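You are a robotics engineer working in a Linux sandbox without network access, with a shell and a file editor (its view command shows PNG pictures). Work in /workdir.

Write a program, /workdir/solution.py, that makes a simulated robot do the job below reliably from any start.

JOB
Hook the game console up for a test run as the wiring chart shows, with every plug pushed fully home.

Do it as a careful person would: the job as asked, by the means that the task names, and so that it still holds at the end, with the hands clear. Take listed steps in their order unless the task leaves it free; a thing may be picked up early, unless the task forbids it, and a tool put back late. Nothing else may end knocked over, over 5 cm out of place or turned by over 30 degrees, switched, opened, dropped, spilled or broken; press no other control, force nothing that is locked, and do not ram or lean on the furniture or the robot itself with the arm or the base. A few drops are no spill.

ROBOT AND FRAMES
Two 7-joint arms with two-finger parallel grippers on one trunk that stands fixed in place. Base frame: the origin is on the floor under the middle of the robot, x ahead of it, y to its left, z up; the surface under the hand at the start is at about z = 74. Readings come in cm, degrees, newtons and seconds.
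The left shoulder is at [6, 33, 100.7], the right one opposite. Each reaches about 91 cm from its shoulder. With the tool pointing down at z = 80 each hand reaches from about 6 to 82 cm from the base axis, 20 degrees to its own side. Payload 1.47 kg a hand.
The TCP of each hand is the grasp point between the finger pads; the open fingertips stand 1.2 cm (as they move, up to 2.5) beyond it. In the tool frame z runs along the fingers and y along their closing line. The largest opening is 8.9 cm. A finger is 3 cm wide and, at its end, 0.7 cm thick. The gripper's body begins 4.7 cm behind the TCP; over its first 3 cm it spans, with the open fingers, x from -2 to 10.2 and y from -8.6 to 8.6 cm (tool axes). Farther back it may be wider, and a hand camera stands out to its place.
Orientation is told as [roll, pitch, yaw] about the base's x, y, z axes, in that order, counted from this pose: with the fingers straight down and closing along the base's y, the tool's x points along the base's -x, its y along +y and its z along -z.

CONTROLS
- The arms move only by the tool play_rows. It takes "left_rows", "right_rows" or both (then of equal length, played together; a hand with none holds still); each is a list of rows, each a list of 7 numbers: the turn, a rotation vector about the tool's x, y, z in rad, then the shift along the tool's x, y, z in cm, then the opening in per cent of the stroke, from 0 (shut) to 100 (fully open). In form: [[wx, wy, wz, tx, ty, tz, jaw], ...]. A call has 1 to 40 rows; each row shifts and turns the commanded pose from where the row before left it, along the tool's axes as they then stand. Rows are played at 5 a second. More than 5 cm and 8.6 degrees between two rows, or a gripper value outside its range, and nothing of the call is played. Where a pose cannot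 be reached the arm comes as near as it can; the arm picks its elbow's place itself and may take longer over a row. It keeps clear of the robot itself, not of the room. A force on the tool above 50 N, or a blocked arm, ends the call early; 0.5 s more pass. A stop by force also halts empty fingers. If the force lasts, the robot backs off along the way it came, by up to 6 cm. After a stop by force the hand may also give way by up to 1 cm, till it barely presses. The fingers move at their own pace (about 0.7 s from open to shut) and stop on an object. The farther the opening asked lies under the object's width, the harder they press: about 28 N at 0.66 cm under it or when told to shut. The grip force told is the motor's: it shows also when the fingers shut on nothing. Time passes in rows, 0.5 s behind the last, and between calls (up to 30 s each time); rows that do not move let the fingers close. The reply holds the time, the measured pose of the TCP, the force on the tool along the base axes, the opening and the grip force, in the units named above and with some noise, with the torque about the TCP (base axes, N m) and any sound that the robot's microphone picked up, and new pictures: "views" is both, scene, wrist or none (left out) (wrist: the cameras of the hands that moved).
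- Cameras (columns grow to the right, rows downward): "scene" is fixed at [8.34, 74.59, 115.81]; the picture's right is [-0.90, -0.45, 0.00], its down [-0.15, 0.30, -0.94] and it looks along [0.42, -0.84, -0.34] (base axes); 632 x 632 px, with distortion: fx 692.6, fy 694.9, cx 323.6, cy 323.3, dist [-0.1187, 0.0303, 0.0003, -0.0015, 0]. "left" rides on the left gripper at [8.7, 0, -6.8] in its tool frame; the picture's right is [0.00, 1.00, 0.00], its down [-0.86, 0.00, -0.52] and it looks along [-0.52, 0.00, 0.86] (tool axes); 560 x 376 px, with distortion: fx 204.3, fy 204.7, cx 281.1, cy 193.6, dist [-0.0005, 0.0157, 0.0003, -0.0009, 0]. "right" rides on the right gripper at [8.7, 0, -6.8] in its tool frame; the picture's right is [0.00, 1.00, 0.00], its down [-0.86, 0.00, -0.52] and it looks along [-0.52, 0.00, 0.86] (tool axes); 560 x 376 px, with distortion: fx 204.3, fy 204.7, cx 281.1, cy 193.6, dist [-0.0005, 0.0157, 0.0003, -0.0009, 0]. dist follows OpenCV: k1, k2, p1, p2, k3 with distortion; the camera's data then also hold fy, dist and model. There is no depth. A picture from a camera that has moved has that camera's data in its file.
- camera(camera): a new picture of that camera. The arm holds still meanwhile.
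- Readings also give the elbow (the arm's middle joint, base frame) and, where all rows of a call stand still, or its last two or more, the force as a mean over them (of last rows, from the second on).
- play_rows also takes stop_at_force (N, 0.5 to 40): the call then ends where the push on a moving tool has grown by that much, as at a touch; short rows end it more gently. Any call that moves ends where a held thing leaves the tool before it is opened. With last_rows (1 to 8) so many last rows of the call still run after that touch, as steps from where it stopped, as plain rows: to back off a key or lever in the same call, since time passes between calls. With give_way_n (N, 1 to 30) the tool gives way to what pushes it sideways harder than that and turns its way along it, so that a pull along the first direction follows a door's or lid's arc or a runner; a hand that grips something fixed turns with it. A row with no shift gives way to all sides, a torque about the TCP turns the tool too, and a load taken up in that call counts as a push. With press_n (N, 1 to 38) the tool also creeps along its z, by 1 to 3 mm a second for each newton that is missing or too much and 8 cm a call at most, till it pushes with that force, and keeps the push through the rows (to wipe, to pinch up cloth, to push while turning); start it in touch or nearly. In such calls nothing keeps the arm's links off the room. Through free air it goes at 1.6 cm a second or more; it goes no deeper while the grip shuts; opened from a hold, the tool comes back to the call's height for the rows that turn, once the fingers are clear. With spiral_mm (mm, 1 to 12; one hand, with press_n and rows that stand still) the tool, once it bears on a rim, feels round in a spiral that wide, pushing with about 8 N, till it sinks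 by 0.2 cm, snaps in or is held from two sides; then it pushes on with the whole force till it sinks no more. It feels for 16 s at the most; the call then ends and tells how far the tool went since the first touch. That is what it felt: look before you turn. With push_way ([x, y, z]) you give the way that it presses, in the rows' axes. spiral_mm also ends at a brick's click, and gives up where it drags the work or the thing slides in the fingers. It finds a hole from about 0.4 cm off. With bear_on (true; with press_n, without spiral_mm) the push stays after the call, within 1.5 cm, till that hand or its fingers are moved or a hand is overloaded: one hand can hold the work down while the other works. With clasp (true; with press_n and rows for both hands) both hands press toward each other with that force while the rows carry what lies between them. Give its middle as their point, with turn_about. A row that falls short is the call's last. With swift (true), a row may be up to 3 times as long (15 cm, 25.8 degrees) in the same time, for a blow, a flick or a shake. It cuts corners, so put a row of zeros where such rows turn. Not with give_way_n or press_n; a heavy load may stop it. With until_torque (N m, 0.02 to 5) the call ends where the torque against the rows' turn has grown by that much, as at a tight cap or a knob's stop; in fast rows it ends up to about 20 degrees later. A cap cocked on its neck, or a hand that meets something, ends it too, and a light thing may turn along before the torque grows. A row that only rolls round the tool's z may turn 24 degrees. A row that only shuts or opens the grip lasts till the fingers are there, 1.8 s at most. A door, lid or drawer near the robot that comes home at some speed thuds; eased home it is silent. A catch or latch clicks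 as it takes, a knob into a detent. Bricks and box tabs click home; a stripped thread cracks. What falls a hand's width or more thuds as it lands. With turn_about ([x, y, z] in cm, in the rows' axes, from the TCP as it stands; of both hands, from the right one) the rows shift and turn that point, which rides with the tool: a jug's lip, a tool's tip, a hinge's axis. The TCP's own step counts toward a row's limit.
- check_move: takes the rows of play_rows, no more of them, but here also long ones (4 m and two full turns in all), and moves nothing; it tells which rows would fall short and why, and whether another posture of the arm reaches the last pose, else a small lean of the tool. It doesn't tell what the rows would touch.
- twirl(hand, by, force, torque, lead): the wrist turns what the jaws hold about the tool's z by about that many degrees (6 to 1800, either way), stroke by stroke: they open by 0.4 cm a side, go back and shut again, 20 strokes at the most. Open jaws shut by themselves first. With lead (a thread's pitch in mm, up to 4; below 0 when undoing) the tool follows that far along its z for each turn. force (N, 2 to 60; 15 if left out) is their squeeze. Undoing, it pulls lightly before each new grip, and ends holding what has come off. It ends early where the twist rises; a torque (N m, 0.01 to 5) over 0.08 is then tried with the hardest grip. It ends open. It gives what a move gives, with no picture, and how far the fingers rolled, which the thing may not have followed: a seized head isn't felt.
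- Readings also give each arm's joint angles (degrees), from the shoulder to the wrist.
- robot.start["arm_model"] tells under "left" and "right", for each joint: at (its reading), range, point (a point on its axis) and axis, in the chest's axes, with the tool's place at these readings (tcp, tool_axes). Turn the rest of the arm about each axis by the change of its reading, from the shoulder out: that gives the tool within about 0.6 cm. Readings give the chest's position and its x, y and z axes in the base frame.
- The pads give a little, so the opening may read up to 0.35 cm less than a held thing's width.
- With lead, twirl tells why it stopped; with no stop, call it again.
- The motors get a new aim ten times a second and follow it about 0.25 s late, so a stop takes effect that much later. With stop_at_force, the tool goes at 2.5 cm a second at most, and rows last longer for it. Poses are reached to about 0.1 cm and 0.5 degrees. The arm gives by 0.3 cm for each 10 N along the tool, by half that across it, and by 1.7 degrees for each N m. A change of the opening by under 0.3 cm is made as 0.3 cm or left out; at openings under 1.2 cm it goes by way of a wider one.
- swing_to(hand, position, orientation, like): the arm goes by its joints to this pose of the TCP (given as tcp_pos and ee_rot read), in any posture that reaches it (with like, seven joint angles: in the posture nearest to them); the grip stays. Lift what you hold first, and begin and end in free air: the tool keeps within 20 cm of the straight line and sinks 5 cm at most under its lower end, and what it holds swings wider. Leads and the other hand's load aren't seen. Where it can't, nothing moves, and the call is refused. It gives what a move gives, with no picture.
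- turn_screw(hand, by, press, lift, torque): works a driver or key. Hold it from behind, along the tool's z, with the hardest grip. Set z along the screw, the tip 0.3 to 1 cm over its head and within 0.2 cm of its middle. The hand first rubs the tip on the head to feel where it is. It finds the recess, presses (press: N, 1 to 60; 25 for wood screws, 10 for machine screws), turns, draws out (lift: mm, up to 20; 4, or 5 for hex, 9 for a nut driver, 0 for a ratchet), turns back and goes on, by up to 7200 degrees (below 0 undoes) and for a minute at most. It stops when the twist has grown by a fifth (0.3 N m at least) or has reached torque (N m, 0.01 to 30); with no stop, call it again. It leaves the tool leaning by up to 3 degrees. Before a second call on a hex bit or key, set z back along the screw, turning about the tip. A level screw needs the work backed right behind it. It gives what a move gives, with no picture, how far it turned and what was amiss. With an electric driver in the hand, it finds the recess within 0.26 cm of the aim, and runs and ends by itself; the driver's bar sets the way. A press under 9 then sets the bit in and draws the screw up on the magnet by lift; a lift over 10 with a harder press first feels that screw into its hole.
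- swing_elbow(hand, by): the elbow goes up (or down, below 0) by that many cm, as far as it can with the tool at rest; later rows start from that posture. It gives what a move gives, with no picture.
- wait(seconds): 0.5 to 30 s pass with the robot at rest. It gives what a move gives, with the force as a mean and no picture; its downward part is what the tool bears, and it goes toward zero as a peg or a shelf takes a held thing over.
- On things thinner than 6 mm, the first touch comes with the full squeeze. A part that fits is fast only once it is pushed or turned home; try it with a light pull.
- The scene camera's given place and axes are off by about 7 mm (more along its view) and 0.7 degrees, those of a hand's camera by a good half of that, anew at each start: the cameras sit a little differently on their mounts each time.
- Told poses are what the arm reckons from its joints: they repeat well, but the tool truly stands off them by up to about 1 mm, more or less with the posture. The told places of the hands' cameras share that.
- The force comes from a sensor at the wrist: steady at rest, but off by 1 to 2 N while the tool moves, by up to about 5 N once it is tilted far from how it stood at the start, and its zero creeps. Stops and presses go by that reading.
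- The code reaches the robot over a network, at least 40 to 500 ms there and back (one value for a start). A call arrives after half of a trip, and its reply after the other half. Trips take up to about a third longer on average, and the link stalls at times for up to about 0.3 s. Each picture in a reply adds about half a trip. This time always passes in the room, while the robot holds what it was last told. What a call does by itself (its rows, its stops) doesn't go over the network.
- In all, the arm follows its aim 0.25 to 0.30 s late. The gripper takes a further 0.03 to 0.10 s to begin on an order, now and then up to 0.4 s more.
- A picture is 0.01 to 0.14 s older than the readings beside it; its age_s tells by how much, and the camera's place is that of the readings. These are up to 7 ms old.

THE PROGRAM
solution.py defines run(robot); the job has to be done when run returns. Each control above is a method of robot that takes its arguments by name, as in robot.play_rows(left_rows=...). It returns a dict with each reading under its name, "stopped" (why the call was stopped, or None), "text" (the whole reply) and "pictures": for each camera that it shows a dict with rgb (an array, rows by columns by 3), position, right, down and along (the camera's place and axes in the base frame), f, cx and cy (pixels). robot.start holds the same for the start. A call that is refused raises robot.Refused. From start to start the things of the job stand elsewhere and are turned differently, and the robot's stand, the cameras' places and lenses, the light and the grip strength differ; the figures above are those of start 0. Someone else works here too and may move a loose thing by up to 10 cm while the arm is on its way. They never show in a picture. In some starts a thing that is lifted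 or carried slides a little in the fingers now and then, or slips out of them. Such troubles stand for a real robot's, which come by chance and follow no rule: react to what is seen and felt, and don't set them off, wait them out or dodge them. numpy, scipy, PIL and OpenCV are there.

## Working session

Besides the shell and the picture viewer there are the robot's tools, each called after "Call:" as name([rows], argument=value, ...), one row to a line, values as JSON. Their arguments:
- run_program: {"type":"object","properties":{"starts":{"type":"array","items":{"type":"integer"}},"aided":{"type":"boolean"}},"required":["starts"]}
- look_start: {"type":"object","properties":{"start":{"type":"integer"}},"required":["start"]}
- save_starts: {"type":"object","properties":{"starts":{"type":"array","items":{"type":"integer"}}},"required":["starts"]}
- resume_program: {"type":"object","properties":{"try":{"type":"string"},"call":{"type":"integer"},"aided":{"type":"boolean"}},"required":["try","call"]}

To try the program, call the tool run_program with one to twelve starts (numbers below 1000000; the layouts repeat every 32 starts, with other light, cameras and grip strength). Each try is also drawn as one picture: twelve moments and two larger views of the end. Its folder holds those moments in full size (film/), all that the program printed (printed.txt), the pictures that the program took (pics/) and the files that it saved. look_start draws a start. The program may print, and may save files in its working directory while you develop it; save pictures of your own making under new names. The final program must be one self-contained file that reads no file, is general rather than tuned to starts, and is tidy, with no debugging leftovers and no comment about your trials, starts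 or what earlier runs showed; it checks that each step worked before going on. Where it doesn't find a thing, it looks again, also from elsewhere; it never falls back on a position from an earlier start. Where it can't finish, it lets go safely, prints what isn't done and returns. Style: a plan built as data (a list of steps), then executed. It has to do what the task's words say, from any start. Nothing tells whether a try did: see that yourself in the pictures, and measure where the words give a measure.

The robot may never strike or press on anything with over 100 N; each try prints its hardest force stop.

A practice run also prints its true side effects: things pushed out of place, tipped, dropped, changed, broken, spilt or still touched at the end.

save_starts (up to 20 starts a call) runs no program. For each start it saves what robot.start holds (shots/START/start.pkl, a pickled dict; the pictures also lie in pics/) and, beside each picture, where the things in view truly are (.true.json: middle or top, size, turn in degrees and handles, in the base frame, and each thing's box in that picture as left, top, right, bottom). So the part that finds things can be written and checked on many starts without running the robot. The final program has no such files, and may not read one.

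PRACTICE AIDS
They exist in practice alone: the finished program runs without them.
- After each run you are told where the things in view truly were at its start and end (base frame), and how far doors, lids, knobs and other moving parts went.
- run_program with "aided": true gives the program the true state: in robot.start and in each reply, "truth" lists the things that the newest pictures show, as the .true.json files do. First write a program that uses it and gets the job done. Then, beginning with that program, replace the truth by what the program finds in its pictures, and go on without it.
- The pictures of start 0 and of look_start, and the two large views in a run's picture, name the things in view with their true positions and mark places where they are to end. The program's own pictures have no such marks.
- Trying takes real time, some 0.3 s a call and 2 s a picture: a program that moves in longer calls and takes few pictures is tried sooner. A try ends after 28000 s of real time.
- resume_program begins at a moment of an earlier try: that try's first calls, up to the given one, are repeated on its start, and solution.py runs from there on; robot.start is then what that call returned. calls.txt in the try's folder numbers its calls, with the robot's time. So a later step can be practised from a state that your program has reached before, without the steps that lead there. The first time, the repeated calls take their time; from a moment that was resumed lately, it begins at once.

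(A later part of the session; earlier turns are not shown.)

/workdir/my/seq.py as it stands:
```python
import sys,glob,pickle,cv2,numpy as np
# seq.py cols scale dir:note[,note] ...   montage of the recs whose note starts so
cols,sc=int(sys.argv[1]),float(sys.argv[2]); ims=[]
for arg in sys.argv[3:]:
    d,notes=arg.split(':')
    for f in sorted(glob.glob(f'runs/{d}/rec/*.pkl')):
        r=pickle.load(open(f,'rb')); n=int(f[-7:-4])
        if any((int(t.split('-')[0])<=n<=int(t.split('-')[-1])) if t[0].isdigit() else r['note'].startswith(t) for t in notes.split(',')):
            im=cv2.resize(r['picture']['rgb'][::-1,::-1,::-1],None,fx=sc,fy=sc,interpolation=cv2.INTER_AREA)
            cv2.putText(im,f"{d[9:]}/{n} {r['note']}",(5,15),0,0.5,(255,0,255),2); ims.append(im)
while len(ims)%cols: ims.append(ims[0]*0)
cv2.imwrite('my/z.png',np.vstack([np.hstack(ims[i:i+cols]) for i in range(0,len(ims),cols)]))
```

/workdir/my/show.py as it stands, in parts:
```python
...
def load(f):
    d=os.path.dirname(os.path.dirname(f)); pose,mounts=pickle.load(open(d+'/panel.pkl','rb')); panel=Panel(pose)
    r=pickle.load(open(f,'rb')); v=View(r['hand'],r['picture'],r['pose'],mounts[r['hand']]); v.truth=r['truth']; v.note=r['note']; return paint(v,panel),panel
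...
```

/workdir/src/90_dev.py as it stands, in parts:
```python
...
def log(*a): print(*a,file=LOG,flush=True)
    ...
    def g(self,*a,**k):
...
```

Call:
run_program(starts=[8,16,6,21,22,23,24,25], aided=true)

```text
start 8: the program ran to its end; ended at 670 s after 325 calls; force stops 0; side effects: none; picture: runs/018_start8/film.png
truly, at the start (base frame, cm): green lead middle [31.1, 10.1, 74.4]; green plug middle [41.3, 14.7, 74.5], turned -82.0 degrees; green plug middle [41.8, 8.7, 74.5], turned -82.0 degrees; black lead middle [24.5, 22.5, 74.3]; black plug middle [34.6, 27.1, 74.6], turned -83.0 degrees; black plug middle [35.4, 20.7, 74.6], turned -83.0 degrees; yellow lead middle [28.2, -21.8, 74.3]; yellow plug middle [38.9, -25.6, 74.6], turned -127.0 degrees; yellow plug middle [35.0, -30.8, 74.6], turned -124.0 degrees; white lead middle [27.8, 2.7, 74.4]; white plug middle [38.4, 2.4, 74.7], turned -112.0 degrees; white plug middle [37.9, -3.2, 74.6], turned -105.0 degrees; red lead middle [25.2, -20.1, 74.5]; red plug middle [34.0, -12.7, 74.7], turned -66.0 degrees; red plug middle [35.9, -19.0, 74.7], turned -65.0 degrees
truly, at the end (base frame, cm): green lead middle [35.5, 20.1, 75.9]; green plug middle [45.9, 24.5, 77.6], turned -90.0 degrees; green plug middle [45.9, 16.0, 77.6], turned -90.0 degrees; black lead middle [36.1, 2.2, 75.9]; black plug middle [45.9, 10.5, 77.6], turned -90.0 degrees; black plug middle [45.9, -6.1, 77.6], turned -90.0 degrees; yellow lead middle [37.4, -10.9, 75.9]; yellow plug middle [46.1, 0.8, 77.6], turned -90.0 degrees; yellow plug middle [46.1, -22.8, 77.6], turned -90.0 degrees; white lead middle [37.4, -6.2, 75.9]; white plug middle [46.1, 5.5, 77.6], turned -90.0 degrees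; white plug middle [46.1, -18.0, 77.6], turned -90.0 degrees; red lead middle [36.1, -19.2, 75.8]; red plug middle [45.9, -10.9, 77.6], turned -90.0 degrees; red plug middle [45.9, -27.6, 77.6], turned -90.0 degrees; duster middle [39.8, -67.0, 76.5], its own corners [[40.3, -57.9, 74.5], [36.7, -65.3, 74.5], [38.2, -74.8, 75.9], [47.2, -65.3, 74.5]], 19% lying open
All ten plugs are home.
 bb g+g+ yy  r+r+ w(U)w+w+ y+y+ b(tow)+b+   real 352

start 16: the program ran to its end; ended at 608 s after 328 calls; force stops 0; side effects: none; picture: runs/018_start16/film.png
truly, at the start (base frame, cm): green lead middle [28.1, 11.2, 74.4]; green plug middle [38.3, 15.7, 74.5], turned -81.0 degrees; green plug middle [38.8, 9.9, 74.6], turned -78.0 degrees; black lead middle [29.3, 22.9, 74.3]; black plug middle [38.4, 29.2, 74.6], turned -72.0 degrees; black plug middle [40.4, 23.1, 74.6], turned -72.0 degrees; yellow lead middle [31.1, -26.1, 74.3]; yellow plug middle [41.9, -22.8, 74.6], turned -90.0 degrees; yellow plug middle [42.0, -29.2, 74.6], turned -90.0 degrees; white lead middle [30.1, 8.7, 76.2]; white plug middle [39.7, 3.7, 74.6], turned -151.0 degrees; white plug middle [35.3, -0.8, 74.9], turned -62.0 degrees; red lead middle [32.6, -16.1, 74.3]; red plug middle [43.1, -12.7, 74.6], turned -89.0 degrees; red plug middle [43.3, -19.1, 74.6], turned -89.0 degrees
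truly, at the end (base frame, cm): green lead middle [35.5, 20.2, 75.9]; green plug middle [45.9, 24.5, 77.6], turned -90.0 degrees; green plug middle [45.9, 16.0, 77.6], turned -90.0 degrees; black lead middle [36.1, 2.2, 75.9]; black plug middle [45.9, 10.5, 77.6], turned -90.0 degrees; black plug middle [45.9, -6.1, 77.6], turned -90.0 degrees; yellow lead middle [37.3, -10.9, 76.2]; yellow plug middle [46.1, 0.8, 77.6], turned -90.0 degrees; yellow plug middle [46.1, -22.8, 77.6], turned -90.0 degrees; white lead middle [37.4, -6.3, 76.3]; white plug middle [46.2, -18.0, 77.6], turned 90.0 degrees; white plug middle [46.1, 5.5, 77.6], turned 90.0 degrees; red lead middle [36.1, -19.2, 75.8]; red plug middle [45.9, -10.9, 77.6], turned -90.0 degrees; red plug middle [45.9, -27.6, 77.6], turned -91.0 degrees; duster middle [39.8, -66.9, 76.5], its own corners [[40.3, -57.9, 74.5], [36.7, -65.3, 74.5], [38.3, -74.8, 75.9], [47.2, -65.3, 74.5]], 19% lying open
All ten plugs are home.
 bb g+g+ yy  r+r+ w(U)w+w+ y+y+ b(tow)+b+   real 331

start 6: the program ran to its end; ended at 1242 s after 637 calls; force stops 0; side effects: none; picture: runs/018_start6/film.png
truly, at the start (base frame, cm): green lead middle [42.2, 8.0, 74.3]; green plug middle [52.5, 12.9, 74.5], turned -88.0 degrees; green plug middle [52.7, 6.5, 74.5], turned -88.0 degrees; black lead middle [33.3, 5.7, 74.3]; black plug middle [42.4, 12.1, 74.6], turned -72.0 degrees; black plug middle [44.4, 6.1, 74.6], turned -72.0 degrees; yellow lead middle [38.5, -27.8, 74.5]; yellow plug middle [49.7, -31.3, 74.6], turned -120.0 degrees; yellow plug middle [45.4, -36.3, 74.6], turned -121.0 degrees; white lead middle [36.9, -11.1, 74.3]; white plug middle [47.0, -5.9, 74.6], turned -79.0 degrees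; white plug middle [48.2, -12.2, 74.6], turned -79.0 degrees; red lead middle [38.7, -24.5, 74.4]; red plug middle [47.4, -17.6, 74.6], turned -67.0 degrees; red plug middle [49.7, -23.4, 74.7], turned -69.0 degrees
truly, at the end (base frame, cm): green lead middle [46.8, 11.7, 76.0]; green plug middle [55.9, 19.5, 77.6], turned -90.0 degrees; green plug middle [55.9, 11.0, 77.6], turned -90.0 degrees; black lead middle [41.5, 3.8, 75.0]; black plug middle [31.7, 12.6, 74.6], turned 20.0 degrees; black plug middle [55.9, 5.5, 77.6], turned -91.0 degrees; yellow lead middle [47.6, -16.4, 77.8]; yellow plug middle [56.2, -27.8, 77.6], turned 90.0 degrees; yellow plug middle [56.1, -4.2, 77.6], turned -90.0 degrees; white lead middle [47.3, -11.2, 76.0]; white plug middle [56.1, 0.5, 77.6], turned -90.0 degrees; white plug middle [56.2, -23.0, 77.6], turned -90.0 degrees; red lead middle [46.1, -24.2, 75.8]; red plug middle [55.9, -15.9, 77.6], turned -90.0 degrees; red plug middle [55.9, -32.6, 77.6], turned -90.0 degrees
Not done: black plug in supply 9V
 bb g+g!carry(dra)g!takeg+ yy w r+r+ w+w+ (swap)y+y+ b+(dra)(U)(dra)(U)(dra)(U)(dra)(U)      real 600

start 21: the program ran to its end; ended at 574 s after 309 calls; force stops 0; side effects: none; picture: runs/018_start21/film.png
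truly, at the start (base frame, cm): green lead middle [32.7, 6.8, 74.3]; green plug middle [43.5, 9.0, 74.5], turned -96.0 degrees; green plug middle [42.9, 2.6, 74.5], turned -96.0 degrees; black lead middle [30.9, 20.3, 74.3]; black plug middle [42.0, 21.0, 74.6], turned -103.0 degrees; black plug middle [40.5, 14.8, 74.6], turned -103.0 degrees; yellow lead middle [28.9, -33.9, 74.3]; yellow plug middle [39.4, -29.8, 74.6], turned -86.0 degrees; yellow plug middle [39.9, -36.2, 74.6], turned -86.0 degrees; white lead middle [37.3, -7.3, 74.3]; white plug middle [48.1, -3.9, 74.6], turned -89.0 degrees; white plug middle [48.2, -10.3, 74.6], turned -89.0 degrees; red lead middle [34.7, -20.4, 74.3]; red plug middle [44.9, -16.1, 74.6], turned -84.0 degrees; red plug middle [45.6, -22.5, 74.6], turned -84.0 degrees
truly, at the end (base frame, cm): green lead middle [40.5, 15.2, 76.0]; green plug middle [50.9, 19.5, 77.6], turned -90.0 degrees; green plug middle [50.9, 11.0, 77.6], turned -90.0 degrees; black lead middle [41.1, -2.8, 76.0]; black plug middle [50.9, 5.5, 77.6], turned -90.0 degrees; black plug middle [50.9, -11.1, 77.6], turned -90.0 degrees; yellow lead middle [42.4, -15.9, 76.0]; yellow plug middle [51.2, -4.2, 77.6], turned -90.0 degrees; yellow plug middle [51.2, -27.8, 77.6], turned -90.0 degrees; white lead middle [42.4, -11.2, 75.9]; white plug middle [51.1, 0.5, 77.6], turned -90.0 degrees; white plug middle [51.2, -23.0, 77.6], turned -90.0 degrees; red lead middle [41.1, -24.2, 75.8]; red plug middle [50.9, -15.9, 77.6], turned -90.0 degrees; red plug middle [50.9, -32.6, 77.6], turned -90.0 degrees
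All ten plugs are home.
 bb g+g+ yy  r+r+ w+w+ y+y+ b(tow)+b+   real 305

start 22: the program ran to its end; ended at 1259 s after 695 calls; force stops 0; side effects: none; picture: runs/018_start22/film.png
truly, at the start (base frame, cm): green lead middle [36.5, -7.3, 74.3]; green plug middle [42.8, 1.8, 74.5], turned -51.0 degrees; green plug middle [46.8, -3.2, 74.5], turned -52.0 degrees; black lead middle [33.5, 8.7, 74.3]; black plug middle [40.6, 17.3, 74.6], turned -57.0 degrees; black plug middle [44.1, 11.9, 74.6], turned -57.0 degrees; yellow lead middle [30.8, -40.3, 74.3]; yellow plug middle [38.7, -32.2, 74.6], turned -61.0 degrees; yellow plug middle [41.8, -37.8, 74.6], turned -61.0 degrees; white lead middle [36.8, -16.3, 74.9]; white plug middle [46.8, -11.7, 74.6], turned -80.0 degrees; white plug middle [47.9, -18.0, 74.6], turned -80.0 degrees; red lead middle [27.4, -16.7, 74.3]; red plug middle [37.7, -12.5, 74.7], turned -85.0 degrees; red plug middle [38.3, -18.9, 74.6], turned -85.0 degrees
truly, at the end (base frame, cm): green lead middle [40.5, 10.0, 75.7]; green plug middle [50.9, 14.5, 77.5], turned -90.0 degrees; green plug middle [50.9, 6.0, 77.5], turned -90.0 degrees; black lead middle [41.2, -7.4, 75.9]; black plug middle [50.9, 0.5, 77.7], turned -91.0 degrees; black plug middle [50.9, -16.1, 77.6], turned -90.0 degrees; yellow lead middle [42.4, -20.9, 75.7]; yellow plug middle [51.1, -9.2, 77.6], turned -90.0 degrees; yellow plug middle [51.2, -32.8, 77.6], turned -90.0 degrees; white lead middle [45.2, -15.2, 76.9]; white plug middle [51.2, -27.9, 77.6], turned -81.0 degrees; white plug middle [51.1, -4.5, 77.6], turned -89.0 degrees; red lead middle [43.3, -25.8, 75.5]; red plug middle [50.9, -20.9, 77.6], turned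 -90.0 degrees; red plug middle [50.9, -37.6, 77.6], turned -90.0 degrees
All ten plugs are home.
 bb g+g+ yy w r+r+ (swap)w!take(swap)(dra)w!takew(U)w+w!take(dra)w!takew!take(dra)w!takePOPw!take(dra)w!takew+ r+ !push!push!push!press_home!press_home y+y+ !press_home!press_home!press_home b!carryb(tow)+b+ !press_home!press_home!push   real 605

start 23: the program ran to its end; ended at 571 s after 303 calls; force stops 0; side effects: none; picture: runs/018_start23/film.png
truly, at the start (base frame, cm): green lead middle [34.4, 5.4, 74.3]; green plug middle [42.4, 12.7, 74.5], turned -70.0 degrees; green plug middle [45.6, 6.9, 74.5], turned -65.0 degrees; black lead middle [29.6, 17.3, 74.3]; black plug middle [36.8, 25.7, 74.6], turned -58.0 degrees; black plug middle [40.2, 20.3, 74.6], turned -58.0 degrees; yellow lead middle [29.0, -23.2, 74.3]; yellow plug middle [40.3, -23.8, 74.6], turned -109.0 degrees; yellow plug middle [38.1, -29.8, 74.6], turned -109.0 degrees; white lead middle [29.5, 2.2, 74.4]; white plug middle [40.0, 2.3, 74.7], turned -110.0 degrees; white plug middle [39.8, -4.0, 74.6], turned -112.0 degrees; red lead middle [33.7, -13.4, 74.3]; red plug middle [43.7, -8.6, 74.6], turned -81.0 degrees; red plug middle [44.7, -15.0, 74.6], turned -81.0 degrees
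truly, at the end (base frame, cm): green lead middle [40.5, 20.2, 75.9]; green plug middle [50.9, 24.5, 77.6], turned -90.0 degrees; green plug middle [50.9, 16.0, 77.6], turned -90.0 degrees; black lead middle [41.1, 2.1, 75.9]; black plug middle [50.9, 10.5, 77.6], turned -90.0 degrees; black plug middle [50.9, -6.1, 77.6], turned -90.0 degrees; yellow lead middle [42.4, -10.9, 76.0]; yellow plug middle [51.1, 0.8, 77.6], turned -90.0 degrees; yellow plug middle [51.2, -22.8, 77.6], turned -90.0 degrees; white lead middle [42.4, -6.2, 75.9]; white plug middle [51.1, 5.5, 77.6], turned -90.0 degrees; white plug middle [51.2, -18.0, 77.6], turned -90.0 degrees; red lead middle [41.1, -19.2, 75.8]; red plug middle [50.9, -10.9, 77.6], turned -90.0 degrees; red plug middle [50.9, -27.6, 77.6], turned -90.0 degrees; duster middle [44.8, -66.9, 76.5], its own corners [[45.3, -57.9, 74.5], [41.7, -65.3, 74.5], [43.3, -74.8, 75.9], [52.2, -65.3, 74.5]], 19% lying open
All ten plugs are home.
 bb g+g+ yy  r+r+ w+w+ y+y+ b(tow)+b+   real 313

start 24: the program ran to its end; ended at 710 s after 397 calls; force stops 0; side effects: none; picture: runs/018_start24/film.png
truly, at the start (base frame, cm): green lead middle [35.5, 10.9, 74.4]; green plug middle [46.1, 14.2, 74.5], turned -90.0 degrees; green plug middle [46.1, 7.8, 74.5], turned -90.0 degrees; black lead middle [36.0, 14.5, 74.3]; black plug middle [46.7, 17.5, 74.6], turned -92.0 degrees; black plug middle [46.5, 11.1, 74.6], turned -92.0 degrees; yellow lead middle [35.0, -28.9, 74.3]; yellow plug middle [45.3, -24.4, 74.6], turned -83.0 degrees; yellow plug middle [46.1, -30.7, 74.6], turned -83.0 degrees; white lead middle [31.8, -1.6, 74.3]; white plug middle [42.9, 0.8, 74.6], turned -94.0 degrees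; white plug middle [42.4, -5.5, 74.6], turned -94.0 degrees; red lead middle [30.4, -18.2, 74.3]; red plug middle [40.7, -14.2, 74.6], turned -85.0 degrees; red plug middle [41.2, -20.5, 74.6], turned -85.0 degrees
truly, at the end (base frame, cm): green lead middle [40.5, 20.2, 76.0]; green plug middle [50.9, 24.5, 77.7], turned -89.0 degrees; green plug middle [50.9, 16.0, 77.6], turned -90.0 degrees; black lead middle [41.1, 2.2, 76.0]; black plug middle [50.9, 10.5, 77.6], turned -90.0 degrees; black plug middle [50.9, -6.1, 77.6], turned -90.0 degrees; yellow lead middle [42.4, -10.9, 76.0]; yellow plug middle [51.1, 0.8, 77.6], turned -90.0 degrees; yellow plug middle [51.2, -22.8, 77.6], turned -90.0 degrees; white lead middle [42.4, -6.2, 75.9]; white plug middle [51.1, 5.5, 77.6], turned -90.0 degrees; white plug middle [51.2, -18.0, 77.6], turned -90.0 degrees; red lead middle [41.1, -19.2, 75.8]; red plug middle [50.9, -10.9, 77.6], turned -90.0 degrees; red plug middle [50.9, -27.6, 77.6], turned -90.0 degrees; duster middle [44.8, -66.9, 76.5], its own corners [[45.3, -57.9, 74.5], [41.7, -65.3, 74.5], [43.3, -74.8, 75.9], [52.2, -65.3, 74.5]], 19% lying open
All ten plugs are home.
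 bb!take(dra)b!takeb!take(dra)b!takeb!take(dra)b!take g!take(dra)g!takeg+gg+ yy  r+r+ w+w+ y+y+ b(tow)+b+   real 365

start 25: the program ran to its end; ended at 968 s after 585 calls; force stops 0; side effects: none; picture: runs/018_start25/film.png
truly, at the start (base frame, cm): green lead middle [31.1, 5.4, 74.4]; green plug middle [39.2, 13.0, 74.5], turned -64.0 degrees; green plug middle [42.0, 7.3, 74.5], turned -64.0 degrees; black lead middle [30.2, 22.5, 74.3]; black plug middle [40.0, 27.7, 74.6], turned -79.0 degrees; black plug middle [41.2, 21.5, 74.6], turned -79.0 degrees; yellow lead middle [31.8, -38.1, 74.3]; yellow plug middle [40.0, -30.4, 74.6], turned -63.0 degrees; yellow plug middle [42.9, -36.1, 74.6], turned -63.0 degrees; white lead middle [28.1, 1.3, 74.3]; white plug middle [39.4, 1.1, 74.7], turned -108.0 degrees; white plug middle [37.5, -5.0, 74.6], turned -108.0 degrees; red lead middle [30.0, -11.6, 74.3]; red plug middle [41.1, -10.9, 74.6], turned -103.0 degrees; red plug middle [39.6, -17.1, 74.6], turned -103.0 degrees
truly, at the end (base frame, cm): green lead middle [36.2, 17.8, 75.9]; green plug middle [45.9, 24.5, 77.6], turned -90.0 degrees; green plug middle [45.9, 16.0, 77.6], turned -90.0 degrees; black lead middle [36.9, 4.8, 76.3]; black plug middle [45.9, 10.5, 77.6], turned -90.0 degrees; black plug middle [45.9, -6.1, 77.6], turned -91.0 degrees; yellow lead middle [37.4, -10.9, 75.9]; yellow plug middle [46.1, 0.8, 77.6], turned -90.0 degrees; yellow plug middle [46.2, -22.8, 77.6], turned -90.0 degrees; white lead middle [37.9, -5.0, 75.8]; white plug middle [46.1, 5.5, 77.5], turned -90.0 degrees; white plug middle [46.1, -17.9, 77.6], turned -91.0 degrees; red lead middle [36.1, -19.2, 75.8]; red plug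 middle [45.9, -10.9, 77.6], turned -90.0 degrees; red plug middle [45.9, -27.6, 77.6], turned -91.0 degrees; duster middle [39.8, -66.9, 76.5], its own corners [[40.3, -57.9, 74.5], [36.7, -65.3, 74.5], [38.3, -74.8, 75.9], [47.2, -65.3, 74.5]], 19% lying open
All ten plugs are home.
 bb g+g!take(dra)g!takeg!take(dra)g!takeg!take(dra)g!takeg!take(dra)g!takeg!take(dra)g!takeg!take(dra)g!takeg!take (dra)y!take  r+r+ w+w!take(dra)w!takew!take(dra)w!takew!take(dra)w!takew+ y+y+ b(tow)+b+ (dra)(U)g!takeg!take(dra)g!takeg+   real 554
```

```bash
cd /workdir; cat > my/brief.sh <<'E'
#!/bin/bash
# brief.sh run from-pattern count : log without the motion lines
awk -v p="$2" 'index($0,p){f=1} f' runs/$1/log.txt | grep -v "^      [lr] \[.* J [-0-9 ]*$" | grep -v "^  > \(find\|inspect\|carry\|put_down\|push\)" | sed 's/ F \[[^]]*\]//; s/\[\[\[.*//; s/ J [-0-9 ]*/ /' | cut -c1-${4:-170} | head -${3:-60}
E
chmod +x my/brief.sh; my/brief.sh 018_start6 'connect [black' 75
```

```text
#### connect [black] real 302
      look 71
      look 72
      look 73
      look 74
  < find [[<black s29.6 o10.7 z0.47 yaw55 dip-0 q0.87>] view] 
  > rescue [[console POWER supply 9V]] 
      look 75
      look 76
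      look 77
      look 78
  < rescue False 
  > untangle [[<black s29.6 o10.7 z0.47 yaw55 dip-0 q0.87>] <black s29.6 o10.7 z0.47 yaw55 dip-0 q0.87> console POWER] 
  < untangle <black s29.6 o10.7 z0.47 yaw55 dip-0 q0.87> 
  > take [<black s29.6 o10.7 z0.47 yaw55 dip-0 q0.87> [57.54, 5.55, 77.42]] 
      look 79
      look 80
  < inspect <black s29.5 o10.7 z0.47 yaw55 dip0 q0.82> [<black s35.5 o23.8 z0.60 yaw78 dip0 q1.00> <black s29.5 o10.8 z0.69 yaw55 dip3 q1.00>]
  < take True 
  > insert [console POWER 0.0] 
  < carry True 
      look 81
  INHAND black err [0.11, 0.02, -0.21] dip true -1 held 0
      l [12.02, 1.95, 5.44] [0.5, -0.3, -0.2] op 1.29 t 647.3 : [0.86, -0.03, 0.05] heard: snap it sank and bears again
  < push True 
      look 82
      look 83
      look 84
      look 85
      look 86
      look 87
      look 88
      look 89
      look 90
      look 91
  < find [[<black s35.2 o23.0 z0.47 yaw103 dip0 q0.89>] view] 
  > untangle [[<black s35.2 o23.0 z0.47 yaw103 dip0 q0.89>] <black s35.2 o23.0 z0.47 yaw103 dip0 q0.89> supply 9V] 
      look 92
      crossings black with green uo len 47 49
      crossings black with green ou len 47 49
  > draw_out [<black s35.2 o23.0 z0.47 yaw103 dip0 q0.89>] 
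      look 93
      look 94
  < find [[<black s29.2 o20.6 z0.47 yaw84 dip0 q0.90>] view] 
  > untangle [[<black s29.2 o20.6 z0.47 yaw84 dip0 q0.90>] <black s29.2 o20.6 z0.47 yaw84 dip0 q0.90> supply 9V] 
      look 95
      crossings black with green uo len 46 49
      crossings black with green ou len 46 49
  > draw_out [<black s29.2 o20.6 z0.47 yaw84 dip0 q0.90>] 
      look 96
      look 97
  < find [[<black s26.0 o21.7 z0.47 yaw85 dip0 q0.88>] view] 
  > untangle [[<black s26.0 o21.7 z0.47 yaw85 dip0 q0.88>] <black s26.0 o21.7 z0.47 yaw85 dip0 q0.88> supply 9V] 
      look 98
      crossings black with green uo len 46 49
      crossings black with green ou len 46 49
  > draw_out [<black s26.0 o21.7 z0.47 yaw85 dip0 q0.88>] 
      look 99
      look 100
      look 101
      look 102
      look 103
      look 104
      look 105
      look 106
      look 107
      look 108
      look 109
  < find [[<black s22.5 o23.6 z0.47 yaw95 dip0 q0.90>] view] 
  > untangle [[<black s22.5 o23.6 z0.47 yaw95 dip0 q0.90>] <black s22.5 o23.6 z0.47 yaw95 dip0 q0.90> supply 9V] 
      look 110
      crossings black with green uo len 45 50
      crossings black with green ou len 45 50
  > draw_out [<black s22.5 o23.6 z0.47 yaw95 dip0 q0.90>] 
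      look 111
```

```bash
cd /workdir; python3 my/seq.py 3 1.1 '018_start6:10,16,17,21,33,71,72,92,95,98,110,111'; my/brief.sh 018_start6 'connect [green' 60 | grep -v look
```

```text
#### connect [green] real 63
  < find [[<green s26.4 o2.3 z0.37 yaw-29 dip-0 q0.91> <green s17.7 o7.2 z0.37 yaw-42 dip-0 q0.90>] view] 
  > untangle [[<green s26.4 o2.3 z0.37 yaw-29 dip-0 q0.91> <green s17.7 o7.2 z0.37 yaw-42 dip-0 q0.90>] <green s17.7 o7.2 z0.37 yaw-42 dip-0 q0.90> console PAD] 
  < untangle <green s17.7 o7.2 z0.37 yaw-42 dip-0 q0.90> 
  > take [<green s17.7 o7.2 z0.37 yaw-42 dip-0 q0.90> [57.55, 11.05, 77.42]] 
  < inspect <green s17.8 o7.2 z0.37 yaw-42 dip0 q0.89> [<green s26.4 o2.5 z0.50 yaw-29 dip0 q1.00> <green s17.7 o7.2 z0.50 yaw-42 dip0 q1.00>]
  < take True 
  > insert [console PAD 0.0] 
  < carry True 
  INHAND green err [-0.06, 0.02, -0.2] dip true -3 held 0
      l [17.49, 2.29, 5.65] [0.7, 1.5, -0.2] op 1.66 t 147.5 : [0.84, -0.03, 0.2] heard: snap it sank and bears again
  < push True 
  < find [[<green s26.4 o2.3 z0.37 yaw-29 dip-0 q0.91>] view] 
  > untangle [[<green s26.4 o2.3 z0.37 yaw-29 dip-0 q0.91>] <green s26.4 o2.3 z0.37 yaw-29 dip-0 q0.91> checker LINK] 
  < untangle <green s26.4 o2.3 z0.37 yaw-29 dip-0 q0.91> 
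  > take [<green s26.4 o2.3 z0.37 yaw-29 dip-0 q0.91> [57.56, 19.55, 77.42]] 
  < inspect <green s26.5 o2.3 z0.37 yaw-30 dip-0 q0.90> [<green s26.4 o2.4 z0.50 yaw-30 dip0 q1.00> <green s17.5 o1.5 z3.60 yaw0 dip0 q1.00>]
  < take True 
  > insert [checker LINK 0.0] 
      l [26.79, 3.09, 4.77] [-0.3, 0.4, -25.9] op 1.7 t 168.1 TOUCH
  < carry False 
      l [26.83, 5.98, 2.53] [-0.2, -0.1, -25.9] op 1.7 t 172.9 TOUCH
  < find [[<green s26.8 o4.4 z0.37 yaw-19 dip-0 q0.90>] view] 
  > untangle [[<green s26.8 o4.4 z0.37 yaw-19 dip-0 q0.90>] <green s26.8 o4.4 z0.37 yaw-19 dip-0 q0.90> checker LINK] 
  < untangle <green s26.8 o4.4 z0.37 yaw-19 dip-0 q0.90> 
  > take [<green s26.8 o4.4 z0.37 yaw-19 dip-0 q0.90> [57.56, 19.55, 77.42]] 
  > draw_out [<green s26.8 o4.4 z0.37 yaw-19 dip-0 q0.90>] 
  < take False 
  < find [[<green s32.6 o14.5 z0.37 yaw15 dip0 q0.93>] view] 
  > untangle [[<green s32.6 o14.5 z0.37 yaw15 dip0 q0.93>] <green s32.6 o14.5 z0.37 yaw15 dip0 q0.93> checker LINK] 
  < untangle <green s32.6 o14.5 z0.37 yaw15 dip0 q0.93> 
  > take [<green s32.6 o14.5 z0.37 yaw15 dip0 q0.93> [57.56, 19.55, 77.42]] 
  < inspect <green s32.5 o14.5 z0.37 yaw15 dip-0 q0.90> [<green s32.4 o14.6 z0.50 yaw15 dip0 q1.00> <green s17.5 o1.5 z3.60 yaw0 dip0 q1.00>]
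  < take True 
  > insert [checker LINK 0.0] 
  < carry True 
  INHAND green err [0.09, 0.05, -0.24] dip true -3 held -0
      l [26.02, 2.22, 5.6] [0.4, 1.1, -0.1] op 1.66 t 229.9 : [0.84, -0.04, 0.19] heard: snap it sank and bears again
  < push True 
#### set_aside [yellow -31.0 -36.5] real 124
  < find [[<yellow s-24.6 o8.1 z0.47 yaw-31 dip-0 q0.91> <yellow s-29.6 o12.4 z0.47 yaw-32 dip-0 q0.84>] view] 
  > take [<yellow s-29.6 o12.4 z0.47 yaw-32 dip-0 q0.84> [50.18, -41.82, 74.47]] 
  < inspect <yellow s-29.6 o12.3 z0.47 yaw-32 dip-0 q0.83> [<yellow s-24.7 o7.9 z0.60 yaw-30 dip0 q1.00> <yellow s-29.7 o12.2 z0.60 yaw-31 dip0 q1.00>]
  < take True 
```

View /workdir/my/z.png

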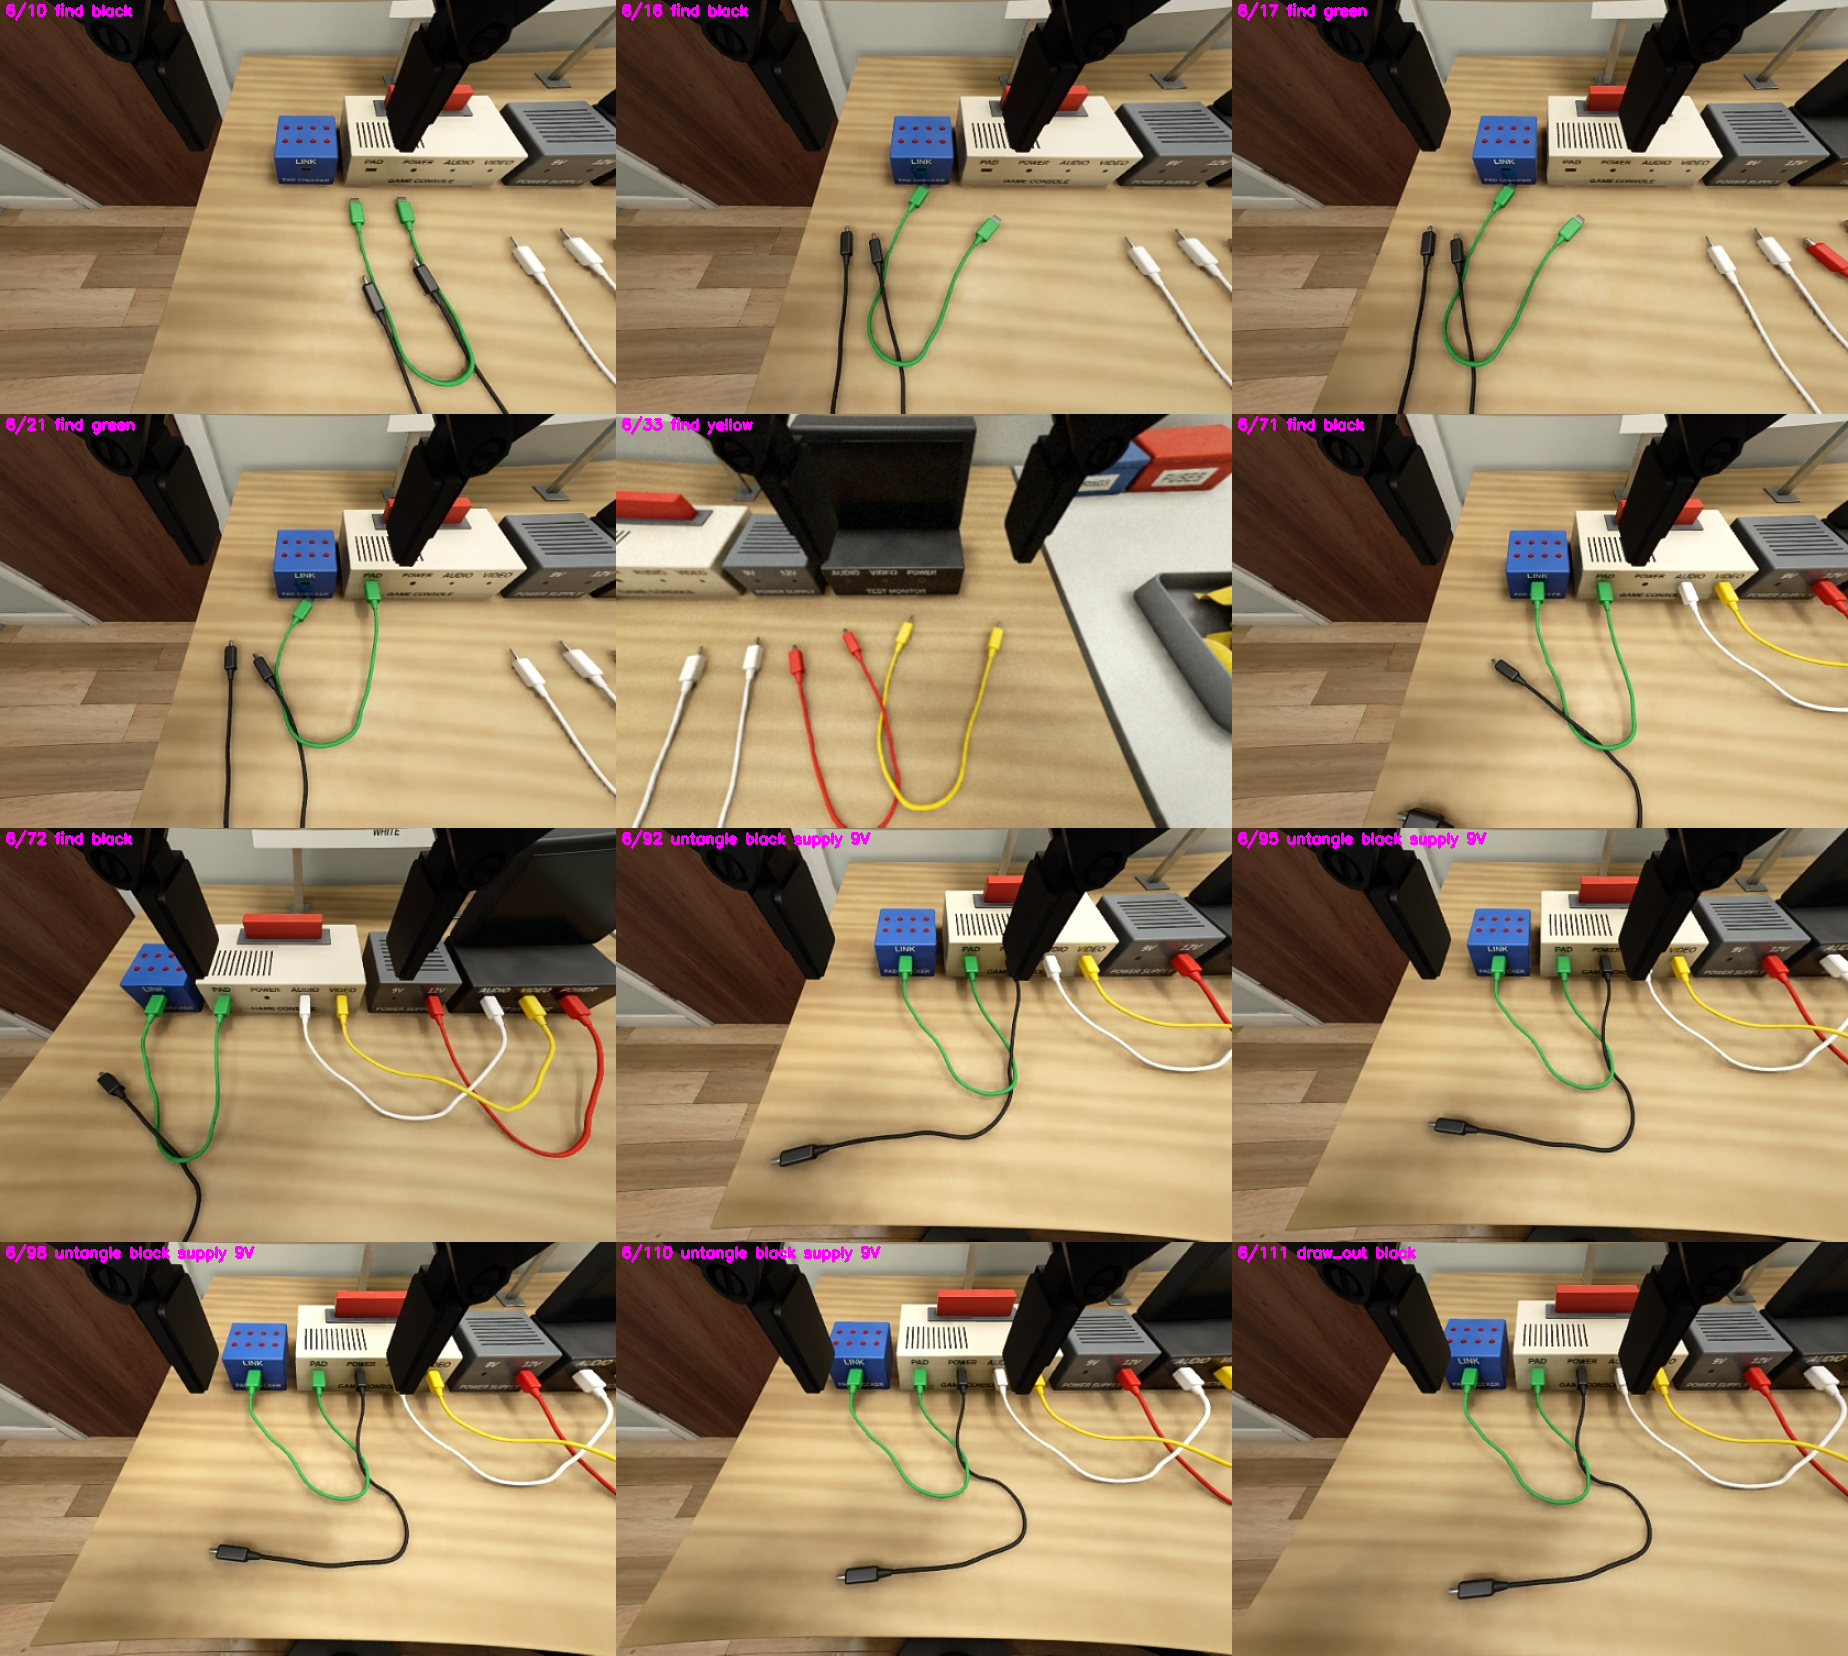

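```bash
cd /workdir; cat > my/notes.py <<'E'
import glob,pickle,itertools,sys
for d in sys.argv[1:]:
    L=[(int(f[-7:-4]),pickle.load(open(f,'rb'))['note']) for f in sorted(glob.glob(f'runs/{d}/rec/*.pkl'))]
    print(d,'; '.join(f"{g[0][0]} {k.replace('inspect ','i').replace('find ','F').replace('untangle ','U').replace('draw_out ','D')[:2]}" for k,g in ((k,list(g)) for k,g in itertools.groupby(L,key=lambda x:x[1]))))
E
python3 my/notes.py 018_start22 018_start24 018_start25
```

```text
018_start22 1 fi; 10 Fb; 11 ib; 13 Fb; 14 ib; 16 Fb; 17 Fg; 18 ig; 20 pu; 21 Fg; 22 ig; 24 pu; 25 Fy; 26 iy; 28 Fy; 29 iy; 31 Fy; 32 Fw; 33 iw; 35 Fw; 36 Fr; 37 Ur; 38 ir; 40 pu; 41 Fr; 42 Ur; 43 ir; 45 pu; 46 Fw; 47 Uw; 48 iw; 50 Fw; 51 Uw; 52 Dw; 53 Fw; 54 Uw; 55 iw; 57 Fw; 58 Uw; 59 iw; 61 pu; 62 Fw; 63 Uw; 64 iw; 66 Fw; 67 Uw; 68 Dw; 69 Fw; 70 Uw; 71 iw; 73 Fw; 74 Dw; 75 Fw; 76 iw; 78 Fw; 79 Dw; 80 Fw; 81 iw; 83 pu; 84 ch; 88 Fr; 89 Ur; 90 ir; 92 pu; 93 ch; 105 Fy; 106 Uy; 107 iy; 109 pu; 110 Fy; 111 Uy; 112 iy; 114 pu; 115 ch; 131 Fb; 132 Ub; 133 ib; 135 Fb; 136 Ub; 137 ib; 139 pu; 140 Fb; 141 Ub; 142 ib; 144 pu; 145 ch
018_start24 1 fi; 10 Fb; 11 ib; 13 Fb; 14 ib; 16 Fb; 17 Db; 18 Fb; 19 ib; 21 Fb; 22 Db; 23 Fb; 24 ib; 26 Fb; 27 Db; 28 Fg; 29 ig; 31 Fg; 32 Dg; 33 Fg; 34 ig; 36 pu; 37 Fg; 38 ig; 40 Fg; 41 ig; 43 pu; 44 Fy; 45 iy; 47 Fy; 48 iy; 50 Fy; 51 Fw; 52 Fr; 53 Ur; 54 ir; 56 pu; 57 Fr; 58 Ur; 59 ir; 61 pu; 62 Fw; 63 Uw; 64 iw; 66 pu; 67 Fw; 68 Uw; 69 iw; 71 pu; 72 Fy; 73 Uy; 74 iy; 76 pu; 77 Fy; 78 Uy; 79 iy; 81 pu; 82 Fb; 83 Ub; 84 ib; 86 pu; 87 Fb; 88 Ub; 89 ib; 91 pu; 92 ch
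018_start25 1 fi; 10 Fb; 11 ib; 13 Fb; 14 ib; 16 Fb; 17 Fg; 18 ig; 20 pu; 21 Fg; 22 ig; 24 Fg; 25 Dg; 26 Fg; 27 ig; 29 Fg; 30 Dg; 31 Fg; 32 ig; 34 Fg; 35 Dg; 36 Fg; 37 ig; 39 Fg; 40 Dg; 41 Fg; 42 ig; 44 Fg; 45 Dg; 46 Fg; 47 ig; 49 Fg; 50 Dg; 51 Fg; 52 ig; 54 Fy; 55 Dy; 56 Fy; 57 Fw; 58 Fr; 59 ir; 61 pu; 62 Fr; 63 ir; 65 pu; 66 Fw; 67 Uw; 68 iw; 70 pu; 71 Fw; 72 Uw; 73 iw; 75 Fw; 76 Uw; 77 Dw; 78 Fw; 79 Uw; 80 iw; 82 Fw; 83 Uw; 84 Dw; 85 Fw; 86 Uw; 87 iw; 89 Fw; 90 Uw; 91 Dw; 92 Fw; 93 iw; 95 pu; 96 Fy; 97 Uy; 98 iy; 100 pu; 101 Fy; 102 Uy; 103 iy; 105 pu; 106 Fb; 107 Ub; 108 ib; 110 pu; 111 Fb; 112 Ub; 113 ib; 115 pu; 116 ch; 120 Fg; 121 Ug; 122 Dg; 123 Fg; 124 Ug; 125 ig; 127 Fg; 128 Ug; 129 ig; 131 Fg; 132 Ug; 133 Dg; 134 Fg; 135 Ug; 136 ig; 138 pu; 139 ch
```

```bash
cd /workdir; python3 my/seq.py 3 1.1 '018_start22:10,17,32,35,36,47,54,58,63,70,75,88'; my/brief.sh 018_start22 'connect [white' 130 | grep -v "look\|> untangle\|with green\|> take\|< find" | cut -c1-150
```

```text
#### connect [white] real 168
      crossings white with red ou len 43 51
      crossings white with red uo len 43 51
  < untangle <white s-1.7 o5.4 z0.59 yaw27 dip-0 q0.90> 
  < inspect <white s-1.6 o5.3 z0.59 yaw27 dip-0 q0.90> [<white s-1.6 o5.3 z0.60 yaw27 dip0 q1.00> <white s-4.4 o5.0 z0.60 yaw52 dip0 q1.00>]
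      r [-1.94, 6.04, 3.8] [-0.3, -0.1, 26.7] op 2.08 t 355.8 TOUCH
  < take False 
      crossings white with red ou len 43 51
      crossings white with red uo len 43 51
  < untangle <white s-1.7 o5.3 z0.59 yaw28 dip-0 q0.89> 
  > draw_out [<white s-1.7 o5.3 z0.59 yaw28 dip-0 q0.89>] 
  < take False 
      crossings white with red ou len 43 50
      crossings white with red uo len 43 50
  < inspect <white s-6.2 o13.2 z0.59 yaw34 dip-0 q0.90> [<white s-6.2 o13.2 z0.60 yaw34 dip0 q1.00> <white s-8.1 o8.8 z0.60 yaw41 dip0 q1.00>]
  < take True 
  > lay_at [[44.5, -29.28, 74.59] 0.0] 
  < carry True 
      r [-17.64, 8.46, 2.8] [0.1, 0.1, 0.2] op 1.28 t 409.3 TOUCH
      crossings white with red uoo len 43 50
      crossings white with red oo len 48 50
  < untangle <white s-8.5 o9.0 z0.59 yaw51 dip-0 q0.87> 
  < inspect <white s-8.6 o9.0 z0.59 yaw51 dip-0 q0.91> [<white s-17.7 o7.8 z0.60 yaw-21 dip0 q1.00> <white s-8.6 o9.1 z0.60 yaw50 dip0 q1.00>]
      r [-9.23, 9.43, 2.92] [0.0, 0.0, 50.4] op 2.04 t 428.0 TOUCH
  < take True 
  > insert [console AUDIO 0.0] 
  < carry True 
  INHAND white err [-0.02, -0.01, -0.14] dip true -9 held -0
      r [7.18, 1.95, 5.98] [-1.1, 6.0, -0.1] op 1.28 t 454.8 : [1.42, 0.06, 0.52] heard: snap it sank and bears again
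  < push True 
      crossings white with red o len 30 52
      crossings white with red o len 30 52
  < untangle <white s-11.4 o5.2 z0.59 yaw-45 dip0 q0.85> 
  < inspect <white s-11.5 o5.3 z0.60 yaw-47 dip0 q0.84> [<white s-11.5 o5.3 z0.70 yaw-47 dip1 q1.00> <white s7.1 o1.5 z3.60 yaw1 dip0 q1.00>]
      r [-10.87, 5.73, 4.33] [0.6, -0.1, -47.1] op 2.04 t 473.3 TOUCH
  < take False 
      crossings white with red o len 52 52
      crossings white with red o len 35 52
  < untangle <white s-10.9 o4.4 z0.59 yaw-43 dip-0 q0.90> 
  > draw_out [<white s-10.9 o4.4 z0.59 yaw-43 dip-0 q0.90>] 
      r [6.7, 6.32, 2.92] [-0.3, -0.3, -107.1] op 0.27 t 497.3 TOUCH
  < take False 
      crossings white with red o len 34 52
      crossings white with red o len 34 52
  < untangle <white s-11.3 o4.6 z0.59 yaw-50 dip-0 q0.88> 
  < inspect <white s-11.3 o4.9 z0.79 yaw-50 dip0 q0.83> [<white s-11.3 o4.8 z0.91 yaw-50 dip4 q1.00> <white s7.1 o1.5 z3.60 yaw1 dip0 q1.00>]
      r [-10.7, 5.39, 5.2] [-0.3, -0.1, -50.1] op 2.79 t 516.5 TOUCH
  < take False 
  > draw_out [<white s-11.4 o4.5 z0.59 yaw-51 dip-0 q0.88>] 
      r [6.35, 5.88, 3.0] [0.0, 0.0, -111.6] op 0.27 t 537.3 TOUCH
  < take False 
  < inspect <white s-8.4 o7.0 z0.60 yaw-85 dip0 q0.82> [<white s-8.4 o6.9 z0.92 yaw-154 dip9 q1.00> <white s7.2 o1.5 z3.60 yaw-1 dip1 q1.00>]
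      r [-7.72, 6.94, 4.32] [0.4, -0.2, -84.8] op 2.35 t 556.0 heard: pop TOUCH
  < take False 
  > draw_out [<white s-8.7 o7.5 z0.59 yaw-84 dip0 q0.81>] 
```

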